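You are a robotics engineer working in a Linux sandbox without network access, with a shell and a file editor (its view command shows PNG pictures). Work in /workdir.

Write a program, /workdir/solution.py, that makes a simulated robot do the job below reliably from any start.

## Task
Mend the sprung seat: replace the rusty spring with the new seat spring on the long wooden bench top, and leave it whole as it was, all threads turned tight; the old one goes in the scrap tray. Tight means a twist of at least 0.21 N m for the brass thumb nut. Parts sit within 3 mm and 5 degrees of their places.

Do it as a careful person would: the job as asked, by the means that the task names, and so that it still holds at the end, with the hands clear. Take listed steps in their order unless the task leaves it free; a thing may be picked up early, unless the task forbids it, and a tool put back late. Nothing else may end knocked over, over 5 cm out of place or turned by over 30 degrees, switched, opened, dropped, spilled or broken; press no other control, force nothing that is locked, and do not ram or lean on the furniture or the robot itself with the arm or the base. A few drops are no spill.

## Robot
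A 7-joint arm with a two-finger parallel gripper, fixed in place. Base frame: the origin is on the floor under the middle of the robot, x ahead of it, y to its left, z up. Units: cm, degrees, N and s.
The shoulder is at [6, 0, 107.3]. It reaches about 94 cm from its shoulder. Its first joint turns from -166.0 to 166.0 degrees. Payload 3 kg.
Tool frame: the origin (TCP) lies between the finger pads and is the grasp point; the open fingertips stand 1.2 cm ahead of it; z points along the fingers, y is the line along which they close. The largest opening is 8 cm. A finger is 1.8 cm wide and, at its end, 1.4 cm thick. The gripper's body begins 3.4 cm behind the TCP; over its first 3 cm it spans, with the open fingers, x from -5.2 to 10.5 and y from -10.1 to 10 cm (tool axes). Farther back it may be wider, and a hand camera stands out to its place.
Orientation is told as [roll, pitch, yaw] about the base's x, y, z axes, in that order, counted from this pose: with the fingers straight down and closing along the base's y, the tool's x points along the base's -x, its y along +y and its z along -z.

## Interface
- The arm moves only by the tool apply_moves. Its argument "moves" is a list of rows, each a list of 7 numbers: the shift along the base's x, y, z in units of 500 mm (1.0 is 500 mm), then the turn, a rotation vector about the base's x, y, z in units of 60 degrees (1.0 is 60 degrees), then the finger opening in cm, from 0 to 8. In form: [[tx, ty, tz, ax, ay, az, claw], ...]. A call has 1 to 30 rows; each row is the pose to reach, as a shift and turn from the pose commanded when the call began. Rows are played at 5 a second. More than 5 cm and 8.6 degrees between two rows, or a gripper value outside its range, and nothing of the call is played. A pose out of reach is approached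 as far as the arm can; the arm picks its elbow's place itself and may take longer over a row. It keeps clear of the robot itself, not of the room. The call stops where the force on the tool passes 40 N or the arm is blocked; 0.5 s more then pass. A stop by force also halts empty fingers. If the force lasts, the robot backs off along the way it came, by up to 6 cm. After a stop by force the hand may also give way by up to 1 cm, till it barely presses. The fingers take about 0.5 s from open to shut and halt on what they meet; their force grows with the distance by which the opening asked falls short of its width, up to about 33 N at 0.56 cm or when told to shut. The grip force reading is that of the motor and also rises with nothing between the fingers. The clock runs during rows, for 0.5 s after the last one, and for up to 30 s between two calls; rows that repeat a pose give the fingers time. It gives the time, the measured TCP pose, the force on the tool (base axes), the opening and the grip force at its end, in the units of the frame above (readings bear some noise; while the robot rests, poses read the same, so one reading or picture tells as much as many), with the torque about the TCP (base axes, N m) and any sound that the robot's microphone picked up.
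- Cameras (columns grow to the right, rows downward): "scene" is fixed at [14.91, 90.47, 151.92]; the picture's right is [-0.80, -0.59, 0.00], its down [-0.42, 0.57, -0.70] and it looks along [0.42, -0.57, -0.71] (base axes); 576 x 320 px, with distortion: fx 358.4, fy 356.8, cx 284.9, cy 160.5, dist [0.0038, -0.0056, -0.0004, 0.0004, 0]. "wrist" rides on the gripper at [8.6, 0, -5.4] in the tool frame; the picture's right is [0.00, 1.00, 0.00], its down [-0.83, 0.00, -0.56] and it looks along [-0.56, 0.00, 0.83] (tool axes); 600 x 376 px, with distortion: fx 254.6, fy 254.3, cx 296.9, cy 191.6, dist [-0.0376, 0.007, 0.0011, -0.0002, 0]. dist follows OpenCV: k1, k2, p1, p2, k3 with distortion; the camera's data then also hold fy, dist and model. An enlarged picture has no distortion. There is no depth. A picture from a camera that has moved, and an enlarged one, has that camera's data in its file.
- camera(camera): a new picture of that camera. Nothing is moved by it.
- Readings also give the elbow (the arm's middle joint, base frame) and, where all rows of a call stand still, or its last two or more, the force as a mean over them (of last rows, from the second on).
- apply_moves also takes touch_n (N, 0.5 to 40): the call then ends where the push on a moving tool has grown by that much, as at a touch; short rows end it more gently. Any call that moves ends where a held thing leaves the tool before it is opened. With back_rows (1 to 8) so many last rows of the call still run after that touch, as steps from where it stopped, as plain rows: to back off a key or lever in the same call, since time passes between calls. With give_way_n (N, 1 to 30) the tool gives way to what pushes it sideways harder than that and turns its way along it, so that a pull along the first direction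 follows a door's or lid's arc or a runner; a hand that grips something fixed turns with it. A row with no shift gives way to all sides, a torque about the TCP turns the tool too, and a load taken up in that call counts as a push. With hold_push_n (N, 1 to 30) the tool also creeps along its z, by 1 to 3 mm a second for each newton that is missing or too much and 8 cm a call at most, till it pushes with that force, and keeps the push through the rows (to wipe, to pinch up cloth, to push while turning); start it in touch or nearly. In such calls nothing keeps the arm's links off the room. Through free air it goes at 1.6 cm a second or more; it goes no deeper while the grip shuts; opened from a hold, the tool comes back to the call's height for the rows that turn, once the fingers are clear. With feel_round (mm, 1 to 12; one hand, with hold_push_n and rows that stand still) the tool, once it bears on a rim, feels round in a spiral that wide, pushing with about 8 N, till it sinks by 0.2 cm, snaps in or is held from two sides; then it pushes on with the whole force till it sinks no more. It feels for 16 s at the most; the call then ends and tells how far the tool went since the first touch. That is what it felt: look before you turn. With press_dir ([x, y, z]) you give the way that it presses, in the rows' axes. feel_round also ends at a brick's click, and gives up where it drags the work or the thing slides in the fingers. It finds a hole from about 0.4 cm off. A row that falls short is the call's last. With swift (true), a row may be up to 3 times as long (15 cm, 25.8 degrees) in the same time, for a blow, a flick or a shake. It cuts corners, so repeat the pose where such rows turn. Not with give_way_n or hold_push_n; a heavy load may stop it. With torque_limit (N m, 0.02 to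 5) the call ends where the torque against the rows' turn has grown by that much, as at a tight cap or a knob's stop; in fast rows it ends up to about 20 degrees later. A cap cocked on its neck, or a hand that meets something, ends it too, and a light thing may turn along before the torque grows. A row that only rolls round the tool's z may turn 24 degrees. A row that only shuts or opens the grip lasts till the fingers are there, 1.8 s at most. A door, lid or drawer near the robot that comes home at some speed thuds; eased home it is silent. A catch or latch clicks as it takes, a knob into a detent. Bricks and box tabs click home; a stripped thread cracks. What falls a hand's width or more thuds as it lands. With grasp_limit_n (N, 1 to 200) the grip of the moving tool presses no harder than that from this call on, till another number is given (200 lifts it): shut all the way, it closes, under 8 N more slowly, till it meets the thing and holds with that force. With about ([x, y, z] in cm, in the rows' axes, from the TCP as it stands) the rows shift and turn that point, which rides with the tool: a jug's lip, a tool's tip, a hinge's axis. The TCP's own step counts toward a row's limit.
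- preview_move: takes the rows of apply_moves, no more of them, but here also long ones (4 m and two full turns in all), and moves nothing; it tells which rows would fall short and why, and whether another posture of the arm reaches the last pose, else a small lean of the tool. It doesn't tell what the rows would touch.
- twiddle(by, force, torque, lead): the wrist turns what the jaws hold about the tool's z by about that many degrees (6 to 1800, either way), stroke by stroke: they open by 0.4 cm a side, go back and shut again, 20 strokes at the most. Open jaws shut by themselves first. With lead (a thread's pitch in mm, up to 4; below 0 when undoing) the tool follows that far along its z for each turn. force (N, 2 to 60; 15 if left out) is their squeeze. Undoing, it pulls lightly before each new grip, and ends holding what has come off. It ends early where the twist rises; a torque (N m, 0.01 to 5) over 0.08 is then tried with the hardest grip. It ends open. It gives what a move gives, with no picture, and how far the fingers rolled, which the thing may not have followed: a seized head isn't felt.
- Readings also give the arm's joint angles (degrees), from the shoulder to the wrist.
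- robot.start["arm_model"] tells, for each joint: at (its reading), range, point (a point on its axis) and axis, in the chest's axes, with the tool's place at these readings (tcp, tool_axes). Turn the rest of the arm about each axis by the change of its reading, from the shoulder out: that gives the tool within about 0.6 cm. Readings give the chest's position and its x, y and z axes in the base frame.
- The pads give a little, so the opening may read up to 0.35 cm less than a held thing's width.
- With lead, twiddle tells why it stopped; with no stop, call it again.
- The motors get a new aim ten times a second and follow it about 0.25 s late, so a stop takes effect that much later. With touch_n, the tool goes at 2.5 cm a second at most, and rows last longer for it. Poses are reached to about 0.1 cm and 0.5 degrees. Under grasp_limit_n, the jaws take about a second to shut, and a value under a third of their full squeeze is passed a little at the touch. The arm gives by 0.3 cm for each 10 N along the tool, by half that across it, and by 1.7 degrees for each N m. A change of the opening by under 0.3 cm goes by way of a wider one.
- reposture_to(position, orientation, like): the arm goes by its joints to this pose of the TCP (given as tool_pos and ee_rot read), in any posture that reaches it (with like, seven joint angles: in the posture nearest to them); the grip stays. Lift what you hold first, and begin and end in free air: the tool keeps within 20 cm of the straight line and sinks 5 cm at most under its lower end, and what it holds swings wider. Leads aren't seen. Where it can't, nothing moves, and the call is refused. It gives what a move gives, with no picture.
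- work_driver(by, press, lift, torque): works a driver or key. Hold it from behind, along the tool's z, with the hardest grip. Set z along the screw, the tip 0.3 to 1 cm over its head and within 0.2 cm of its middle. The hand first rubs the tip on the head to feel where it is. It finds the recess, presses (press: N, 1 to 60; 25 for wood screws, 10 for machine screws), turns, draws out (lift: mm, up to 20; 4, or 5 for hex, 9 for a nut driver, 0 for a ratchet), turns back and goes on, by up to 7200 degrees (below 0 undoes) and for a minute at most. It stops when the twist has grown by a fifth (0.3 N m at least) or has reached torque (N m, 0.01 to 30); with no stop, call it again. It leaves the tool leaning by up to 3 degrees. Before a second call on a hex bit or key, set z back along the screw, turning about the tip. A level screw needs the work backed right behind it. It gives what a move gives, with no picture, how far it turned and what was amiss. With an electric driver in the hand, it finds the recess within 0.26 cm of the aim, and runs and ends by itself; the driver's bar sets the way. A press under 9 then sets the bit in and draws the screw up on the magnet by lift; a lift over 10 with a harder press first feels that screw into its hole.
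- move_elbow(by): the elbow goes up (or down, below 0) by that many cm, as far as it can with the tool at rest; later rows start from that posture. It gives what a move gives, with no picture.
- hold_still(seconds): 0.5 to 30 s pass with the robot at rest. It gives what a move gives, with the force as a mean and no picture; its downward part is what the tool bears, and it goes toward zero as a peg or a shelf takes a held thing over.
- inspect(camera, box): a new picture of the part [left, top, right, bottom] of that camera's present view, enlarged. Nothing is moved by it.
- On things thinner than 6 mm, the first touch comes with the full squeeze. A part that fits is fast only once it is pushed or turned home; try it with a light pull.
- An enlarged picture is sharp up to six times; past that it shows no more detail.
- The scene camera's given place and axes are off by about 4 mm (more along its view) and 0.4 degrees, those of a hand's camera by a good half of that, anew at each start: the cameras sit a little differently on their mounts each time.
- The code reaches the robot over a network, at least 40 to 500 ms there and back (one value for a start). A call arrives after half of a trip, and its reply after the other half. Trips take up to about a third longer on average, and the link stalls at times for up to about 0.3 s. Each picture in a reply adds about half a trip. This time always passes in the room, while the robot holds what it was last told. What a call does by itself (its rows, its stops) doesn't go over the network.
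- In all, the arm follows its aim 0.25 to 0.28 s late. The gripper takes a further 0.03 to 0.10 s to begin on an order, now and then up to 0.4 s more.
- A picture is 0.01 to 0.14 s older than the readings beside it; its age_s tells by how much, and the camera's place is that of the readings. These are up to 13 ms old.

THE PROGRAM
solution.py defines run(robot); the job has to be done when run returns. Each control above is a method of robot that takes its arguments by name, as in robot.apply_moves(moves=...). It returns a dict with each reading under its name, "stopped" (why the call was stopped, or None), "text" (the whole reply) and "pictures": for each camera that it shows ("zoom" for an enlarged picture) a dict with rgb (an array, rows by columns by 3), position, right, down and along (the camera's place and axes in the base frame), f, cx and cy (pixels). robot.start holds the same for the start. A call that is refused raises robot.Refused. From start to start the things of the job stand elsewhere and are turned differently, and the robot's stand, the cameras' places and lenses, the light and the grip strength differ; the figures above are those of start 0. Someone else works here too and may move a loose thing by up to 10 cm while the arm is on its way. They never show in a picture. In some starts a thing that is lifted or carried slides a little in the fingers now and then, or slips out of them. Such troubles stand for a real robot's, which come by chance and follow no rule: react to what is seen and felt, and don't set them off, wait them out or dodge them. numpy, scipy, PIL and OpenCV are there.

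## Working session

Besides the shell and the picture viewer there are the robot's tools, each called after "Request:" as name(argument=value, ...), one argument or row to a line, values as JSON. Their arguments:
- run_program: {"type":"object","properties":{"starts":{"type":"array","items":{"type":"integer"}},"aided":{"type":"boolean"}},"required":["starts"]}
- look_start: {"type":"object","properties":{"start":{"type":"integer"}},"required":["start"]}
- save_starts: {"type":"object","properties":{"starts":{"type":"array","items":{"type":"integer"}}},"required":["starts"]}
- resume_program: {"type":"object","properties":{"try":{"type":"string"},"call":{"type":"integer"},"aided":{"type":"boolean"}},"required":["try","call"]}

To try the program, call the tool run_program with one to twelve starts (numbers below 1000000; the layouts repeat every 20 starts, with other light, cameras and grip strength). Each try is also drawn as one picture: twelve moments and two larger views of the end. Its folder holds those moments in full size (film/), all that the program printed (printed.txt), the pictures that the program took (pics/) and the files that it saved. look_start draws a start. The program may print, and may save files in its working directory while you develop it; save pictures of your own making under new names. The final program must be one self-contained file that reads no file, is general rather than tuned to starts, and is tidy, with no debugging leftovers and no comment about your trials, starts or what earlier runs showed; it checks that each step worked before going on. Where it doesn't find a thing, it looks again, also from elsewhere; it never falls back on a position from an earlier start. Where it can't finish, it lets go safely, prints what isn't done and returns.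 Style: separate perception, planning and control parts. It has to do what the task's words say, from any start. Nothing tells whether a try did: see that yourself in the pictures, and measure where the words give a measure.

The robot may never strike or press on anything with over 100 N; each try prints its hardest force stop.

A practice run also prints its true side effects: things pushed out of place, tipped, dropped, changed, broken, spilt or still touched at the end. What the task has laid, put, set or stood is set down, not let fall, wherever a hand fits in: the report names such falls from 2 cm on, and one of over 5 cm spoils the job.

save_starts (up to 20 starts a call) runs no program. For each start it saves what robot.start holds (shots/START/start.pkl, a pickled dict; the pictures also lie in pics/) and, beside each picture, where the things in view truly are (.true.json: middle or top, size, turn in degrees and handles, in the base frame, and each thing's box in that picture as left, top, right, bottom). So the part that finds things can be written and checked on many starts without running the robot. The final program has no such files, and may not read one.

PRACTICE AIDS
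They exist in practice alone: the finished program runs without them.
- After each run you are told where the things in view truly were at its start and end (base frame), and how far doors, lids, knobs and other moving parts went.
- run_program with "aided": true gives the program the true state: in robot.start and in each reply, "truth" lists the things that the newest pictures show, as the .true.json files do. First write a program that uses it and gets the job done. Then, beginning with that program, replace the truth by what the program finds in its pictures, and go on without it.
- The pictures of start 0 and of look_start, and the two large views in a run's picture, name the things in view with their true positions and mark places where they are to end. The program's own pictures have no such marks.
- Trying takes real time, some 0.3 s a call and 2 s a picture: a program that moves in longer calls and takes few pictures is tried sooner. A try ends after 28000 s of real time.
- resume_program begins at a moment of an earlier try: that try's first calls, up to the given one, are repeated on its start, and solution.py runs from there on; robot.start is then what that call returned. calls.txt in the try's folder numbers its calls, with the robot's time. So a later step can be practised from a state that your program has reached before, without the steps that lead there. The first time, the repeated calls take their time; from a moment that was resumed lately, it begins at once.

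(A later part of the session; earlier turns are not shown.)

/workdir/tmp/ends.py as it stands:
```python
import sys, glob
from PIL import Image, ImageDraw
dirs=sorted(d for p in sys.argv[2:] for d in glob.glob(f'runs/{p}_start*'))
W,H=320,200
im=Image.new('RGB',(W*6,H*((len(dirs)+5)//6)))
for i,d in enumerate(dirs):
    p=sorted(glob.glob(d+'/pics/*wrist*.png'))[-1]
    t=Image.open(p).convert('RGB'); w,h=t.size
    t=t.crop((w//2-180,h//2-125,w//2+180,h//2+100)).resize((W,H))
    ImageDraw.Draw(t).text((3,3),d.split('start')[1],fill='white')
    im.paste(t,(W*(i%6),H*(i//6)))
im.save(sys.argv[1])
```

View /workdir/tmp/ends_a.png

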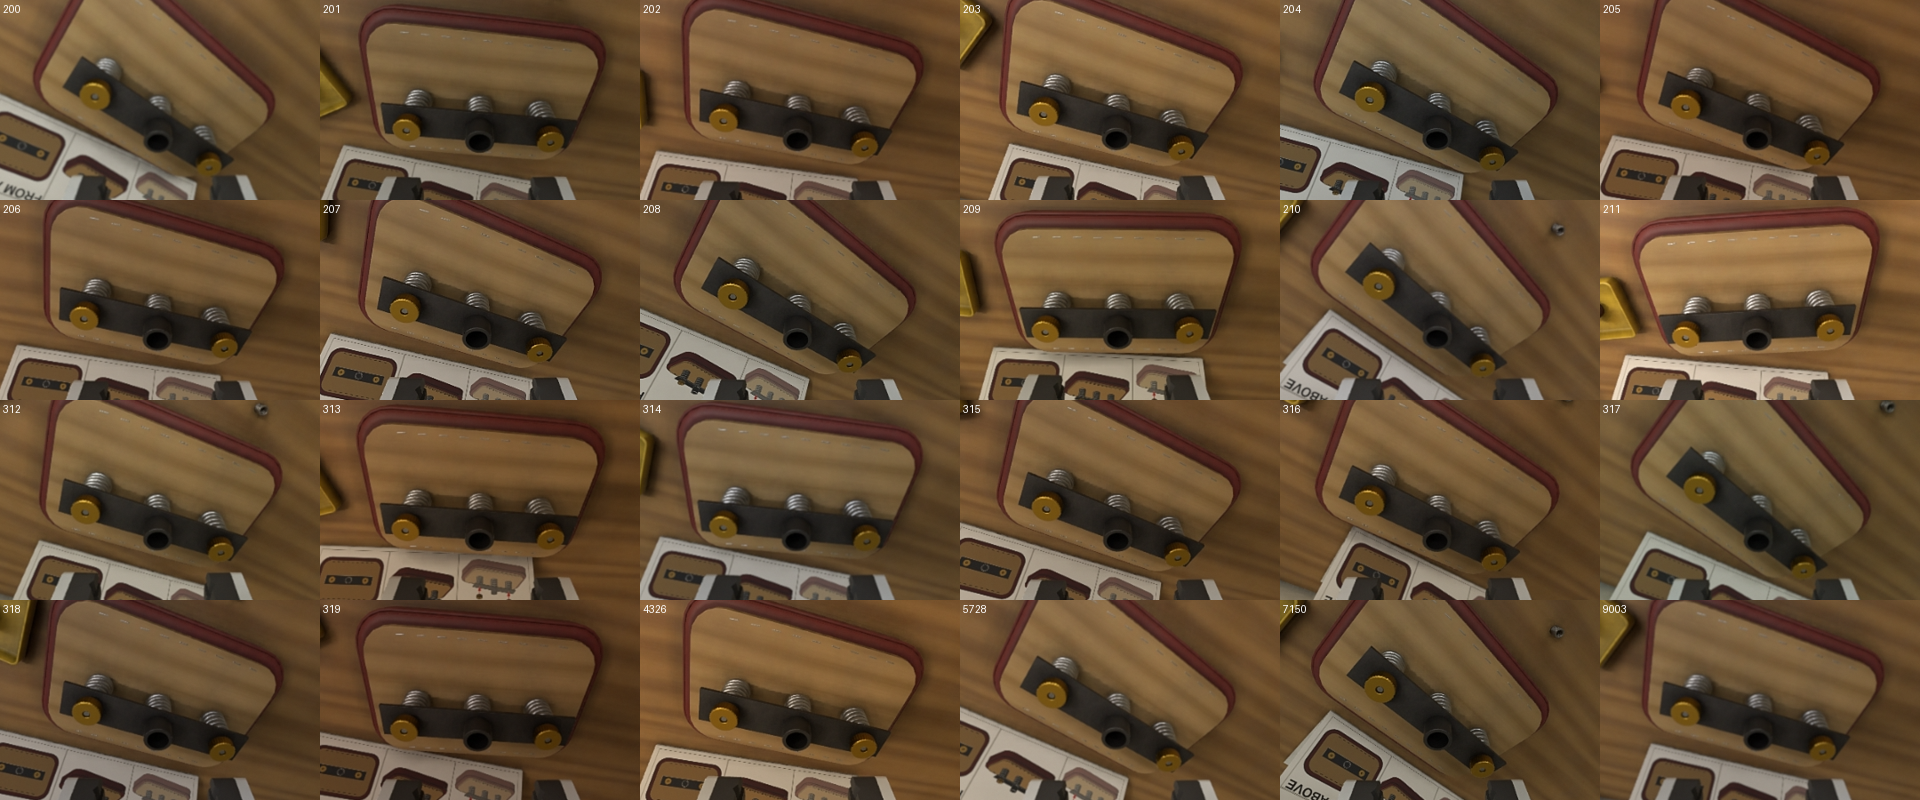

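Request:
run_program(
  starts=[10480,23561,35702,47824,58145,69267,71389,82411,93532,104654,215776,326897],
)

```text
start 10480: the program ran to its end; ended at 906 s after 427 calls; force stops 0; side effects: none; picture: runs/035_start10480/film.png
truly, at the start (base frame, cm): sprung seat middle [67.5, 40.2, 80.4], turned -96.0 degrees; seat spring middle [68.4, 48.6, 82.1], turned -96.0 degrees; seat spring middle [48.7, 66.4, 76.5], turned 142.0 degrees; seat spring middle [66.7, 31.7, 82.1], turned -96.0 degrees; mounting bar middle [67.5, 40.2, 86.2], turned -96.0 degrees; brass thumb nut middle [68.4, 48.6, 86.0], turned -96.0 degrees; brass thumb nut middle [66.7, 31.7, 86.0], turned -96.0 degrees; rusty spring middle [67.5, 40.2, 82.1], turned -96.0 degrees; scrap tray top [57.7, 11.8, 74.4], turned -57.0 degrees; scrap tray middle [57.7, 11.8, 75.2], turned -57.0 degrees
truly, at the end (base frame, cm): sprung seat middle [67.5, 40.2, 80.4], turned -96.0 degrees; seat spring middle [68.4, 48.6, 82.1], turned -96.0 degrees; seat spring middle [67.6, 40.1, 82.1], turned 156.0 degrees; seat spring middle [66.6, 31.7, 82.1], turned -96.0 degrees; mounting bar middle [67.5, 40.2, 86.2], turned -96.0 degrees; brass thumb nut middle [68.4, 48.6, 86.0], turned -49.0 degrees; brass thumb nut middle [66.6, 31.7, 86.0], turned -37.0 degrees; rusty spring middle [57.7, 11.7, 76.9], turned -127.0 degrees; scrap tray top [57.7, 11.8, 74.4], turned -57.0 degrees; tension spring middle [44.7, 46.5, 74.9], turned -103.0 degrees; scrap tray middle [57.7, 11.8, 75.2], turned -57.0 degrees; leaflet middle [92.3, 39.1, 87.3], turned -90.0 degrees
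The seat is mended.

start 23561: the program ran to its end; ended at 785 s after 422 calls; force stops 0; side effects: none; picture: runs/035_start23561/film.png
truly, at the start (base frame, cm): sprung seat middle [60.4, 9.5, 80.4], turned -86.0 degrees; seat spring middle [59.8, 17.9, 82.1], turned -86.0 degrees; seat spring middle [72.8, 35.9, 76.5], turned 115.0 degrees; seat spring middle [61.0, 1.0, 82.1], turned -86.0 degrees; mounting bar middle [60.4, 9.5, 86.2], turned -86.0 degrees; brass thumb nut middle [59.8, 17.9, 86.0], turned -86.0 degrees; brass thumb nut middle [61.0, 1.0, 86.0], turned -86.0 degrees; rusty spring middle [60.4, 9.5, 82.1], turned -86.0 degrees; scrap tray top [64.7, -19.3, 74.4], turned -58.0 degrees; scrap tray middle [64.7, -19.3, 75.2], turned -58.0 degrees; tension spring middle [44.7, 16.5, 74.9], turned -103.0 degrees; large bobbin middle [57.7, -43.5, 76.1], turned -90.0 degrees
truly, at the end (base frame, cm): sprung seat middle [60.3, 9.5, 80.4], turned -86.0 degrees; seat spring middle [59.8, 18.0, 82.1], turned -86.0 degrees; seat spring middle [60.4, 9.4, 82.1], turned 118.0 degrees; seat spring middle [60.9, 1.0, 82.1], turned -86.0 degrees; mounting bar middle [60.4, 9.4, 86.2], turned -86.0 degrees; brass thumb nut middle [59.8, 17.9, 86.0], turned -33.0 degrees; brass thumb nut middle [60.9, 1.0, 86.0], turned -38.0 degrees; rusty spring middle [64.7, -19.4, 76.9], turned -58.0 degrees; scrap tray top [64.7, -19.3, 74.4], turned -58.0 degrees; tension spring middle [44.7, 16.5, 74.9], turned -103.0 degrees; scrap tray middle [64.7, -19.3, 75.2], turned -58.0 degrees; leaflet middle [88.8, 5.6, 87.3], turned -95.0 degrees
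The seat is mended.

start 35702: the program ran to its end; ended at 924 s after 455 calls; force stops 0; side effects: none; picture: runs/035_start35702/film.png
truly, at the start (base frame, cm): sprung seat middle [63.2, 11.1, 80.4], turned -93.0 degrees; seat spring middle [63.6, 19.6, 82.1], turned -93.0 degrees; seat spring middle [64.3, 36.3, 76.5], turned 111.0 degrees; seat spring middle [62.8, 2.6, 82.1], turned -93.0 degrees; mounting bar middle [63.2, 11.1, 86.2], turned -93.0 degrees; brass thumb nut middle [63.6, 19.6, 86.0], turned -93.0 degrees; brass thumb nut middle [62.8, 2.6, 86.0], turned -93.0 degrees; rusty spring middle [63.2, 11.1, 82.1], turned -93.0 degrees; scrap tray top [69.7, -20.2, 74.4], turned -95.0 degrees; tension spring middle [44.7, 16.5, 74.9], turned -103.0 degrees
truly, at the end (base frame, cm): sprung seat middle [63.2, 11.1, 80.4], turned -93.0 degrees; seat spring middle [63.6, 19.6, 82.1], turned -93.0 degrees; seat spring middle [63.2, 11.2, 82.1], turned 108.0 degrees; seat spring middle [62.8, 2.7, 82.1], turned -93.0 degrees; mounting bar middle [63.1, 11.1, 86.2], turned -93.0 degrees; brass thumb nut middle [63.5, 19.6, 86.0], turned -34.0 degrees; brass thumb nut middle [62.8, 2.6, 86.0], turned -42.0 degrees; rusty spring middle [69.7, -20.2, 76.9], turned -115.0 degrees; scrap tray top [69.7, -20.2, 74.4], turned -95.0 degrees; tension spring middle [44.7, 16.5, 74.9], turned -103.0 degrees; leaflet middle [92.1, 7.2, 87.3], turned -90.0 degrees; scrap tray middle [69.7, -20.2, 75.2], turned -95.0 degrees
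The seat is mended.

start 47824: the program ran to its end; ended at 803 s after 429 calls; force stops 0; side effects: none; picture: runs/035_start47824/film.png
truly, at the start (base frame, cm): sprung seat middle [57.4, 23.8, 80.4], turned -98.0 degrees; seat spring middle [58.6, 32.2, 82.1], turned -98.0 degrees; seat spring middle [58.4, 45.6, 76.5], turned -7.0 degrees; seat spring middle [56.2, 15.4, 82.1], turned -98.0 degrees; mounting bar middle [57.4, 23.8, 86.2], turned -98.0 degrees; brass thumb nut middle [58.6, 32.2, 86.0], turned -98.0 degrees; brass thumb nut middle [56.2, 15.4, 86.0], turned -98.0 degrees; rusty spring middle [57.4, 23.8, 82.1], turned -98.0 degrees; scrap tray top [65.5, -8.8, 74.4], turned -101.0 degrees; tension spring middle [39.7, 26.5, 74.9], turned -103.0 degrees
truly, at the end (base frame, cm): sprung seat middle [57.4, 23.7, 80.4], turned -98.0 degrees; seat spring middle [58.6, 32.1, 82.1], turned -98.0 degrees; seat spring middle [57.3, 23.7, 82.1], turned -36.0 degrees; seat spring middle [56.1, 15.3, 82.1], turned -98.0 degrees; mounting bar middle [57.4, 23.6, 86.2], turned -98.0 degrees; brass thumb nut middle [58.6, 32.1, 86.0], turned -44.0 degrees; brass thumb nut middle [56.1, 15.3, 86.0], turned -38.0 degrees; rusty spring middle [65.5, -8.9, 76.9], turned -120.0 degrees; scrap tray top [65.6, -8.8, 74.4], turned -101.0 degrees; tension spring middle [39.7, 26.5, 74.9], turned -103.0 degrees; leaflet middle [85.4, 17.8, 87.3], turned -86.0 degrees; scrap tray middle [65.6, -8.8, 75.2], turned -101.0 degrees
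The seat is mended.

start 58145: the program ran to its end; ended at 818 s after 423 calls; force stops 0; side effects: none; picture: runs/035_start58145/film.png
truly, at the start (base frame, cm): sprung seat middle [60.6, 13.1, 80.4], turned -102.0 degrees; seat spring middle [62.4, 21.5, 82.1], turned -102.0 degrees; seat spring middle [65.8, 40.9, 76.5], turned 119.0 degrees; seat spring middle [58.8, 4.8, 82.1], turned -102.0 degrees; mounting bar middle [60.6, 13.1, 86.2], turned -102.0 degrees; brass thumb nut middle [62.4, 21.5, 86.0], turned -102.0 degrees; brass thumb nut middle [58.8, 4.8, 86.0], turned -102.0 degrees; rusty spring middle [60.6, 13.1, 82.1], turned -102.0 degrees; scrap tray top [65.0, -20.5, 74.4], turned -61.0 degrees; tension spring middle [39.7, 16.5, 74.9], turned -103.0 degrees
truly, at the end (base frame, cm): sprung seat middle [60.6, 13.1, 80.4], turned -102.0 degrees; seat spring middle [62.4, 21.4, 82.1], turned -102.0 degrees; seat spring middle [60.7, 13.2, 82.1], turned 97.0 degrees; seat spring middle [58.8, 4.8, 82.1], turned -102.0 degrees; mounting bar middle [60.6, 13.2, 86.2], turned -102.0 degrees; brass thumb nut middle [62.4, 21.5, 86.0], turned -45.0 degrees; brass thumb nut middle [58.8, 4.8, 86.0], turned -43.0 degrees; rusty spring middle [65.0, -20.5, 76.9], turned -121.0 degrees; scrap tray top [65.0, -20.5, 74.4], turned -61.0 degrees; tension spring middle [39.7, 16.5, 74.9], turned -103.0 degrees; leaflet middle [87.4, 9.7, 87.3], turned -91.0 degrees; scrap tray middle [65.0, -20.5, 75.2], turned -61.0 degrees
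The seat is mended.

start 69267: the program ran to its end; ended at 777 s after 419 calls; force stops 0; side effects: none; picture: runs/035_start69267/film.png
truly, at the start (base frame, cm): sprung seat middle [60.3, 15.7, 80.4], turned -96.0 degrees; seat spring middle [61.1, 24.1, 82.1], turned -96.0 degrees; seat spring middle [51.1, 45.3, 76.5], turned -18.0 degrees; seat spring middle [59.4, 7.2, 82.1], turned -96.0 degrees; mounting bar middle [60.3, 15.7, 86.2], turned -96.0 degrees; brass thumb nut middle [61.1, 24.1, 86.0], turned -96.0 degrees; brass thumb nut middle [59.4, 7.2, 86.0], turned -96.0 degrees; rusty spring middle [60.3, 15.7, 82.1], turned -96.0 degrees; scrap tray top [53.1, -13.2, 74.4], turned -95.0 degrees; scrap tray middle [53.1, -13.2, 75.2], turned -95.0 degrees; tension spring middle [39.7, 21.5, 74.9], turned -103.0 degrees; large bobbin middle [52.7, -38.5, 76.1], turned -90.0 degrees; tension nut middle [58.5, -38.5, 75.6], turned -90.0 degrees
truly, at the end (base frame, cm): sprung seat middle [60.2, 15.7, 80.4], turned -96.0 degrees; seat spring middle [61.1, 24.1, 82.1], turned -96.0 degrees; seat spring middle [60.3, 15.7, 82.1], turned -13.0 degrees; seat spring middle [59.4, 7.3, 82.1], turned -96.0 degrees; mounting bar middle [60.3, 15.6, 86.2], turned -96.0 degrees; brass thumb nut middle [61.1, 24.1, 86.0], turned -37.0 degrees; brass thumb nut middle [59.4, 7.2, 86.0], turned -38.0 degrees; rusty spring middle [53.1, -13.3, 76.9], turned -125.0 degrees; scrap tray top [53.2, -13.2, 74.4], turned -95.0 degrees; tension spring middle [39.7, 21.5, 74.9], turned -103.0 degrees; scrap tray middle [53.2, -13.2, 75.2], turned -95.0 degrees; leaflet middle [87.7, 12.6, 87.3], turned -92.0 degrees
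The seat is mended.

start 71389: the program ran to its end; ended at 848 s after 461 calls; force stops 0; side effects: none; picture: runs/035_start71389/film.png
truly, at the start (base frame, cm): sprung seat middle [60.1, 3.6, 80.4], turned -87.0 degrees; seat spring middle [59.6, 12.1, 82.1], turned -87.0 degrees; seat spring middle [65.8, 26.1, 76.5], turned -147.0 degrees; seat spring middle [60.5, -4.9, 82.1], turned -87.0 degrees; mounting bar middle [60.1, 3.6, 86.2], turned -87.0 degrees; brass thumb nut middle [59.6, 12.1, 86.0], turned -87.0 degrees; brass thumb nut middle [60.5, -4.9, 86.0], turned -87.0 degrees; rusty spring middle [60.1, 3.6, 82.1], turned -87.0 degrees; scrap tray top [60.6, -26.3, 74.4], turned -94.0 degrees; tension spring middle [39.7, 11.5, 74.9], turned -103.0 degrees
truly, at the end (base frame, cm): sprung seat middle [60.0, 3.6, 80.4], turned -87.0 degrees; seat spring middle [59.6, 12.0, 82.1], turned -87.0 degrees; seat spring middle [60.1, 3.5, 82.1], turned -144.0 degrees; seat spring middle [60.5, -4.9, 82.1], turned -87.0 degrees; mounting bar middle [60.0, 3.5, 86.2], turned -87.0 degrees; brass thumb nut middle [59.6, 12.1, 86.0], turned -42.0 degrees; brass thumb nut middle [60.4, -4.9, 86.0], turned -32.0 degrees; rusty spring middle [60.6, -26.4, 76.9], turned -64.0 degrees; scrap tray top [60.6, -26.3, 74.4], turned -94.0 degrees; tension spring middle [39.7, 11.5, 74.9], turned -103.0 degrees; leaflet middle [84.9, 1.0, 87.3], turned -90.0 degrees; scrap tray middle [60.6, -26.3, 75.2], turned -94.0 degrees
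screw the first nut on: it slipped out of the fingers
screw the first nut on: it is no longer where it was
The seat is mended.

start 82411: the program ran to its end; ended at 834 s after 439 calls; force stops 0; side effects: none; picture: runs/035_start82411/film.png
truly, at the start (base frame, cm): sprung seat middle [57.5, 6.2, 80.4], turned -79.0 degrees; seat spring middle [55.9, 14.6, 82.1], turned -79.0 degrees; seat spring middle [62.4, 35.4, 76.5], turned -92.0 degrees; seat spring middle [59.0, -2.1, 82.1], turned -79.0 degrees; mounting bar middle [57.5, 6.2, 86.2], turned -79.0 degrees; brass thumb nut middle [55.9, 14.6, 86.0], turned -79.0 degrees; brass thumb nut middle [59.0, -2.1, 86.0], turned -79.0 degrees; rusty spring middle [57.5, 6.2, 82.1], turned -79.0 degrees; scrap tray top [65.0, -21.5, 74.4], turned -77.0 degrees; tension spring middle [39.7, 11.5, 74.9], turned -103.0 degrees
truly, at the end (base frame, cm): sprung seat middle [57.4, 6.2, 80.4], turned -79.0 degrees; seat spring middle [55.8, 14.6, 82.1], turned -79.0 degrees; seat spring middle [57.5, 6.2, 82.1], turned -92.0 degrees; seat spring middle [59.0, -2.1, 82.1], turned -79.0 degrees; mounting bar middle [57.5, 6.3, 86.2], turned -79.0 degrees; brass thumb nut middle [55.8, 14.6, 86.0], turned -29.0 degrees; brass thumb nut middle [59.0, -2.1, 86.0], turned -24.0 degrees; rusty spring middle [65.1, -21.5, 76.9], turned -67.0 degrees; scrap tray top [65.1, -21.5, 74.4], turned -77.0 degrees; tension spring middle [39.7, 11.5, 74.9], turned -103.0 degrees; leaflet middle [85.5, 2.7, 87.3], turned -90.0 degrees; scrap tray middle [65.1, -21.5, 75.2], turned -77.0 degrees
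The seat is mended.

start 93532: the program ran to its end; ended at 847 s after 433 calls; force stops 0; side effects: none; picture: runs/035_start93532/film.png
truly, at the start (base frame, cm): sprung seat middle [61.5, 29.7, 80.4], turned -83.0 degrees; seat spring middle [60.5, 38.1, 82.1], turned -83.0 degrees; seat spring middle [66.4, 53.9, 76.5], turned 155.0 degrees; seat spring middle [62.6, 21.3, 82.1], turned -83.0 degrees; mounting bar middle [61.5, 29.7, 86.2], turned -83.0 degrees; brass thumb nut middle [60.5, 38.1, 86.0], turned -83.0 degrees; brass thumb nut middle [62.6, 21.3, 86.0], turned -83.0 degrees; rusty spring middle [61.5, 29.7, 82.1], turned -83.0 degrees; scrap tray top [54.4, -0.6, 74.4], turned -126.0 degrees; scrap tray middle [54.4, -0.6, 75.2], turned -126.0 degrees; tension spring middle [44.7, 36.5, 74.9], turned -103.0 degrees
truly, at the end (base frame, cm): sprung seat middle [61.5, 29.7, 80.4], turned -83.0 degrees; seat spring middle [60.5, 38.1, 82.1], turned -83.0 degrees; seat spring middle [61.6, 29.8, 82.1], turned 132.0 degrees; seat spring middle [62.5, 21.3, 82.1], turned -83.0 degrees; mounting bar middle [61.4, 29.7, 86.2], turned -83.0 degrees; brass thumb nut middle [60.5, 38.1, 86.0], turned -36.0 degrees; brass thumb nut middle [62.5, 21.3, 86.0], turned -33.0 degrees; rusty spring middle [54.5, -0.6, 76.9], turned -56.0 degrees; scrap tray top [54.4, -0.6, 74.4], turned -126.0 degrees; tension spring middle [44.7, 36.5, 74.9], turned -103.0 degrees; scrap tray middle [54.4, -0.6, 75.2], turned -126.0 degrees; leaflet middle [89.9, 36.9, 87.3], turned -85.0 degrees
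The seat is mended.

start 104654: the program ran to its end; ended at 895 s after 422 calls; force stops 0; side effects: none; picture: runs/035_start104654/film.png
truly, at the start (base frame, cm): sprung seat middle [65.3, 19.7, 80.4], turned -79.0 degrees; seat spring middle [63.6, 28.0, 82.1], turned -79.0 degrees; seat spring middle [49.5, 56.2, 76.5], turned 150.0 degrees; seat spring middle [66.9, 11.4, 82.1], turned -79.0 degrees; mounting bar middle [65.3, 19.7, 86.2], turned -79.0 degrees; brass thumb nut middle [63.6, 28.0, 86.0], turned -79.0 degrees; brass thumb nut middle [66.9, 11.4, 86.0], turned -79.0 degrees; rusty spring middle [65.3, 19.7, 82.1], turned -79.0 degrees; scrap tray top [68.1, -9.6, 74.4], turned -100.0 degrees
truly, at the end (base frame, cm): sprung seat middle [65.3, 19.7, 80.4], turned -79.0 degrees; seat spring middle [63.7, 28.0, 82.1], turned -79.0 degrees; seat spring middle [65.3, 19.7, 82.1], turned 170.0 degrees; seat spring middle [66.9, 11.4, 82.1], turned -79.0 degrees; mounting bar middle [65.4, 19.6, 86.2], turned -79.0 degrees; brass thumb nut middle [63.6, 28.0, 86.0], turned -31.0 degrees; brass thumb nut middle [66.9, 11.3, 86.0], turned -23.0 degrees; rusty spring middle [68.1, -9.6, 76.9], turned -60.0 degrees; scrap tray top [68.1, -9.6, 74.4], turned -100.0 degrees; tension spring middle [44.7, 26.5, 74.9], turned -103.0 degrees; leaflet middle [92.3, 19.6, 87.3], turned -88.0 degrees; scrap tray middle [68.1, -9.6, 75.2], turned -100.0 degrees
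The seat is mended.

start 215776: the program ran to its end; ended at 804 s after 434 calls; force stops 0; side effects: none; picture: runs/035_start215776/film.png
truly, at the start (base frame, cm): sprung seat middle [60.3, 34.8, 80.4], turned -89.0 degrees; seat spring middle [60.1, 43.3, 82.1], turned -89.0 degrees; seat spring middle [57.0, 67.2, 76.5], turned 50.0 degrees; seat spring middle [60.5, 26.3, 82.1], turned -89.0 degrees; mounting bar middle [60.3, 34.8, 86.2], turned -89.0 degrees; brass thumb nut middle [60.1, 43.3, 86.0], turned -89.0 degrees; brass thumb nut middle [60.5, 26.3, 86.0], turned -89.0 degrees; rusty spring middle [60.3, 34.8, 82.1], turned -89.0 degrees; scrap tray top [53.8, 6.6, 74.4], turned -91.0 degrees; tension spring middle [39.7, 41.5, 74.9], turned -103.0 degrees
truly, at the end (base frame, cm): sprung seat middle [60.3, 34.8, 80.4], turned -89.0 degrees; seat spring middle [60.0, 43.3, 82.1], turned -88.0 degrees; seat spring middle [60.2, 34.7, 82.1], turned -8.0 degrees; seat spring middle [60.5, 26.3, 82.1], turned -89.0 degrees; mounting bar middle [60.2, 34.8, 86.2], turned -89.0 degrees; brass thumb nut middle [60.0, 43.3, 86.0], turned -42.0 degrees; brass thumb nut middle [60.5, 26.3, 86.0], turned -37.0 degrees; rusty spring middle [53.7, 6.6, 76.9], turned -111.0 degrees; scrap tray top [53.8, 6.6, 74.4], turned -91.0 degrees; tension spring middle [39.7, 41.5, 74.9], turned -103.0 degrees; scrap tray middle [53.8, 6.6, 75.2], turned -91.0 degrees; leaflet middle [85.5, 46.6, 87.3], turned -92.0 degrees
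The seat is mended.

start 326897: the program ran to its end; ended at 912 s after 508 calls; force stops 0; side effects: none; picture: runs/035_start326897/film.png
truly, at the start (base frame, cm): sprung seat middle [64.3, 39.1, 80.4], turned -102.0 degrees; seat spring middle [66.1, 47.4, 82.1], turned -102.0 degrees; seat spring middle [65.1, 65.1, 76.5], turned -145.0 degrees; seat spring middle [62.6, 30.8, 82.1], turned -102.0 degrees; mounting bar middle [64.3, 39.1, 86.2], turned -102.0 degrees; brass thumb nut middle [66.1, 47.4, 86.0], turned -102.0 degrees; brass thumb nut middle [62.6, 30.8, 86.0], turned -102.0 degrees; rusty spring middle [64.3, 39.1, 82.1], turned -102.0 degrees; scrap tray top [51.0, 11.1, 74.4], turned -79.0 degrees; tension spring middle [44.7, 46.5, 74.9], turned -103.0 degrees
truly, at the end (base frame, cm): sprung seat middle [64.3, 39.1, 80.4], turned -102.0 degrees; seat spring middle [66.1, 47.5, 82.1], turned -102.0 degrees; seat spring middle [64.2, 39.2, 82.1], turned 53.0 degrees; seat spring middle [62.6, 30.8, 82.1], turned -102.0 degrees; mounting bar middle [64.3, 39.1, 86.2], turned -102.0 degrees; brass thumb nut middle [66.0, 47.5, 86.0], turned -48.0 degrees; brass thumb nut middle [62.6, 30.8, 86.0], turned -42.0 degrees; rusty spring middle [51.0, 11.1, 76.9], turned -119.0 degrees; scrap tray top [51.0, 11.1, 74.4], turned -79.0 degrees; tension spring middle [44.7, 46.5, 74.9], turned -103.0 degrees; scrap tray middle [51.0, 11.1, 75.2], turned -79.0 degrees; leaflet middle [92.6, 48.4, 87.3], turned -89.0 degrees
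fit the new spring: it can't be put on from this grip
screw the second nut on: it is no longer where it was
The seat is mended.
```

```bash
cd /workdir; python tmp/ends.py tmp/ends_b.png 035; cat runs/033_*/printed.txt runs/034_*/printed.txt runs/035_*/printed.txt | sort | uniq -c
```

```text
     36 The seat is mended.
      2 fit the new spring: it can't be put on from this grip
      1 fit the new spring: it slipped out of the fingers
      1 put the rusty spring in the scrap tray: it slipped out of the fingers
      2 screw the first nut on: it is no longer where it was
      3 screw the first nut on: it slipped out of the fingers
      2 screw the second nut on: it is no longer where it was
```

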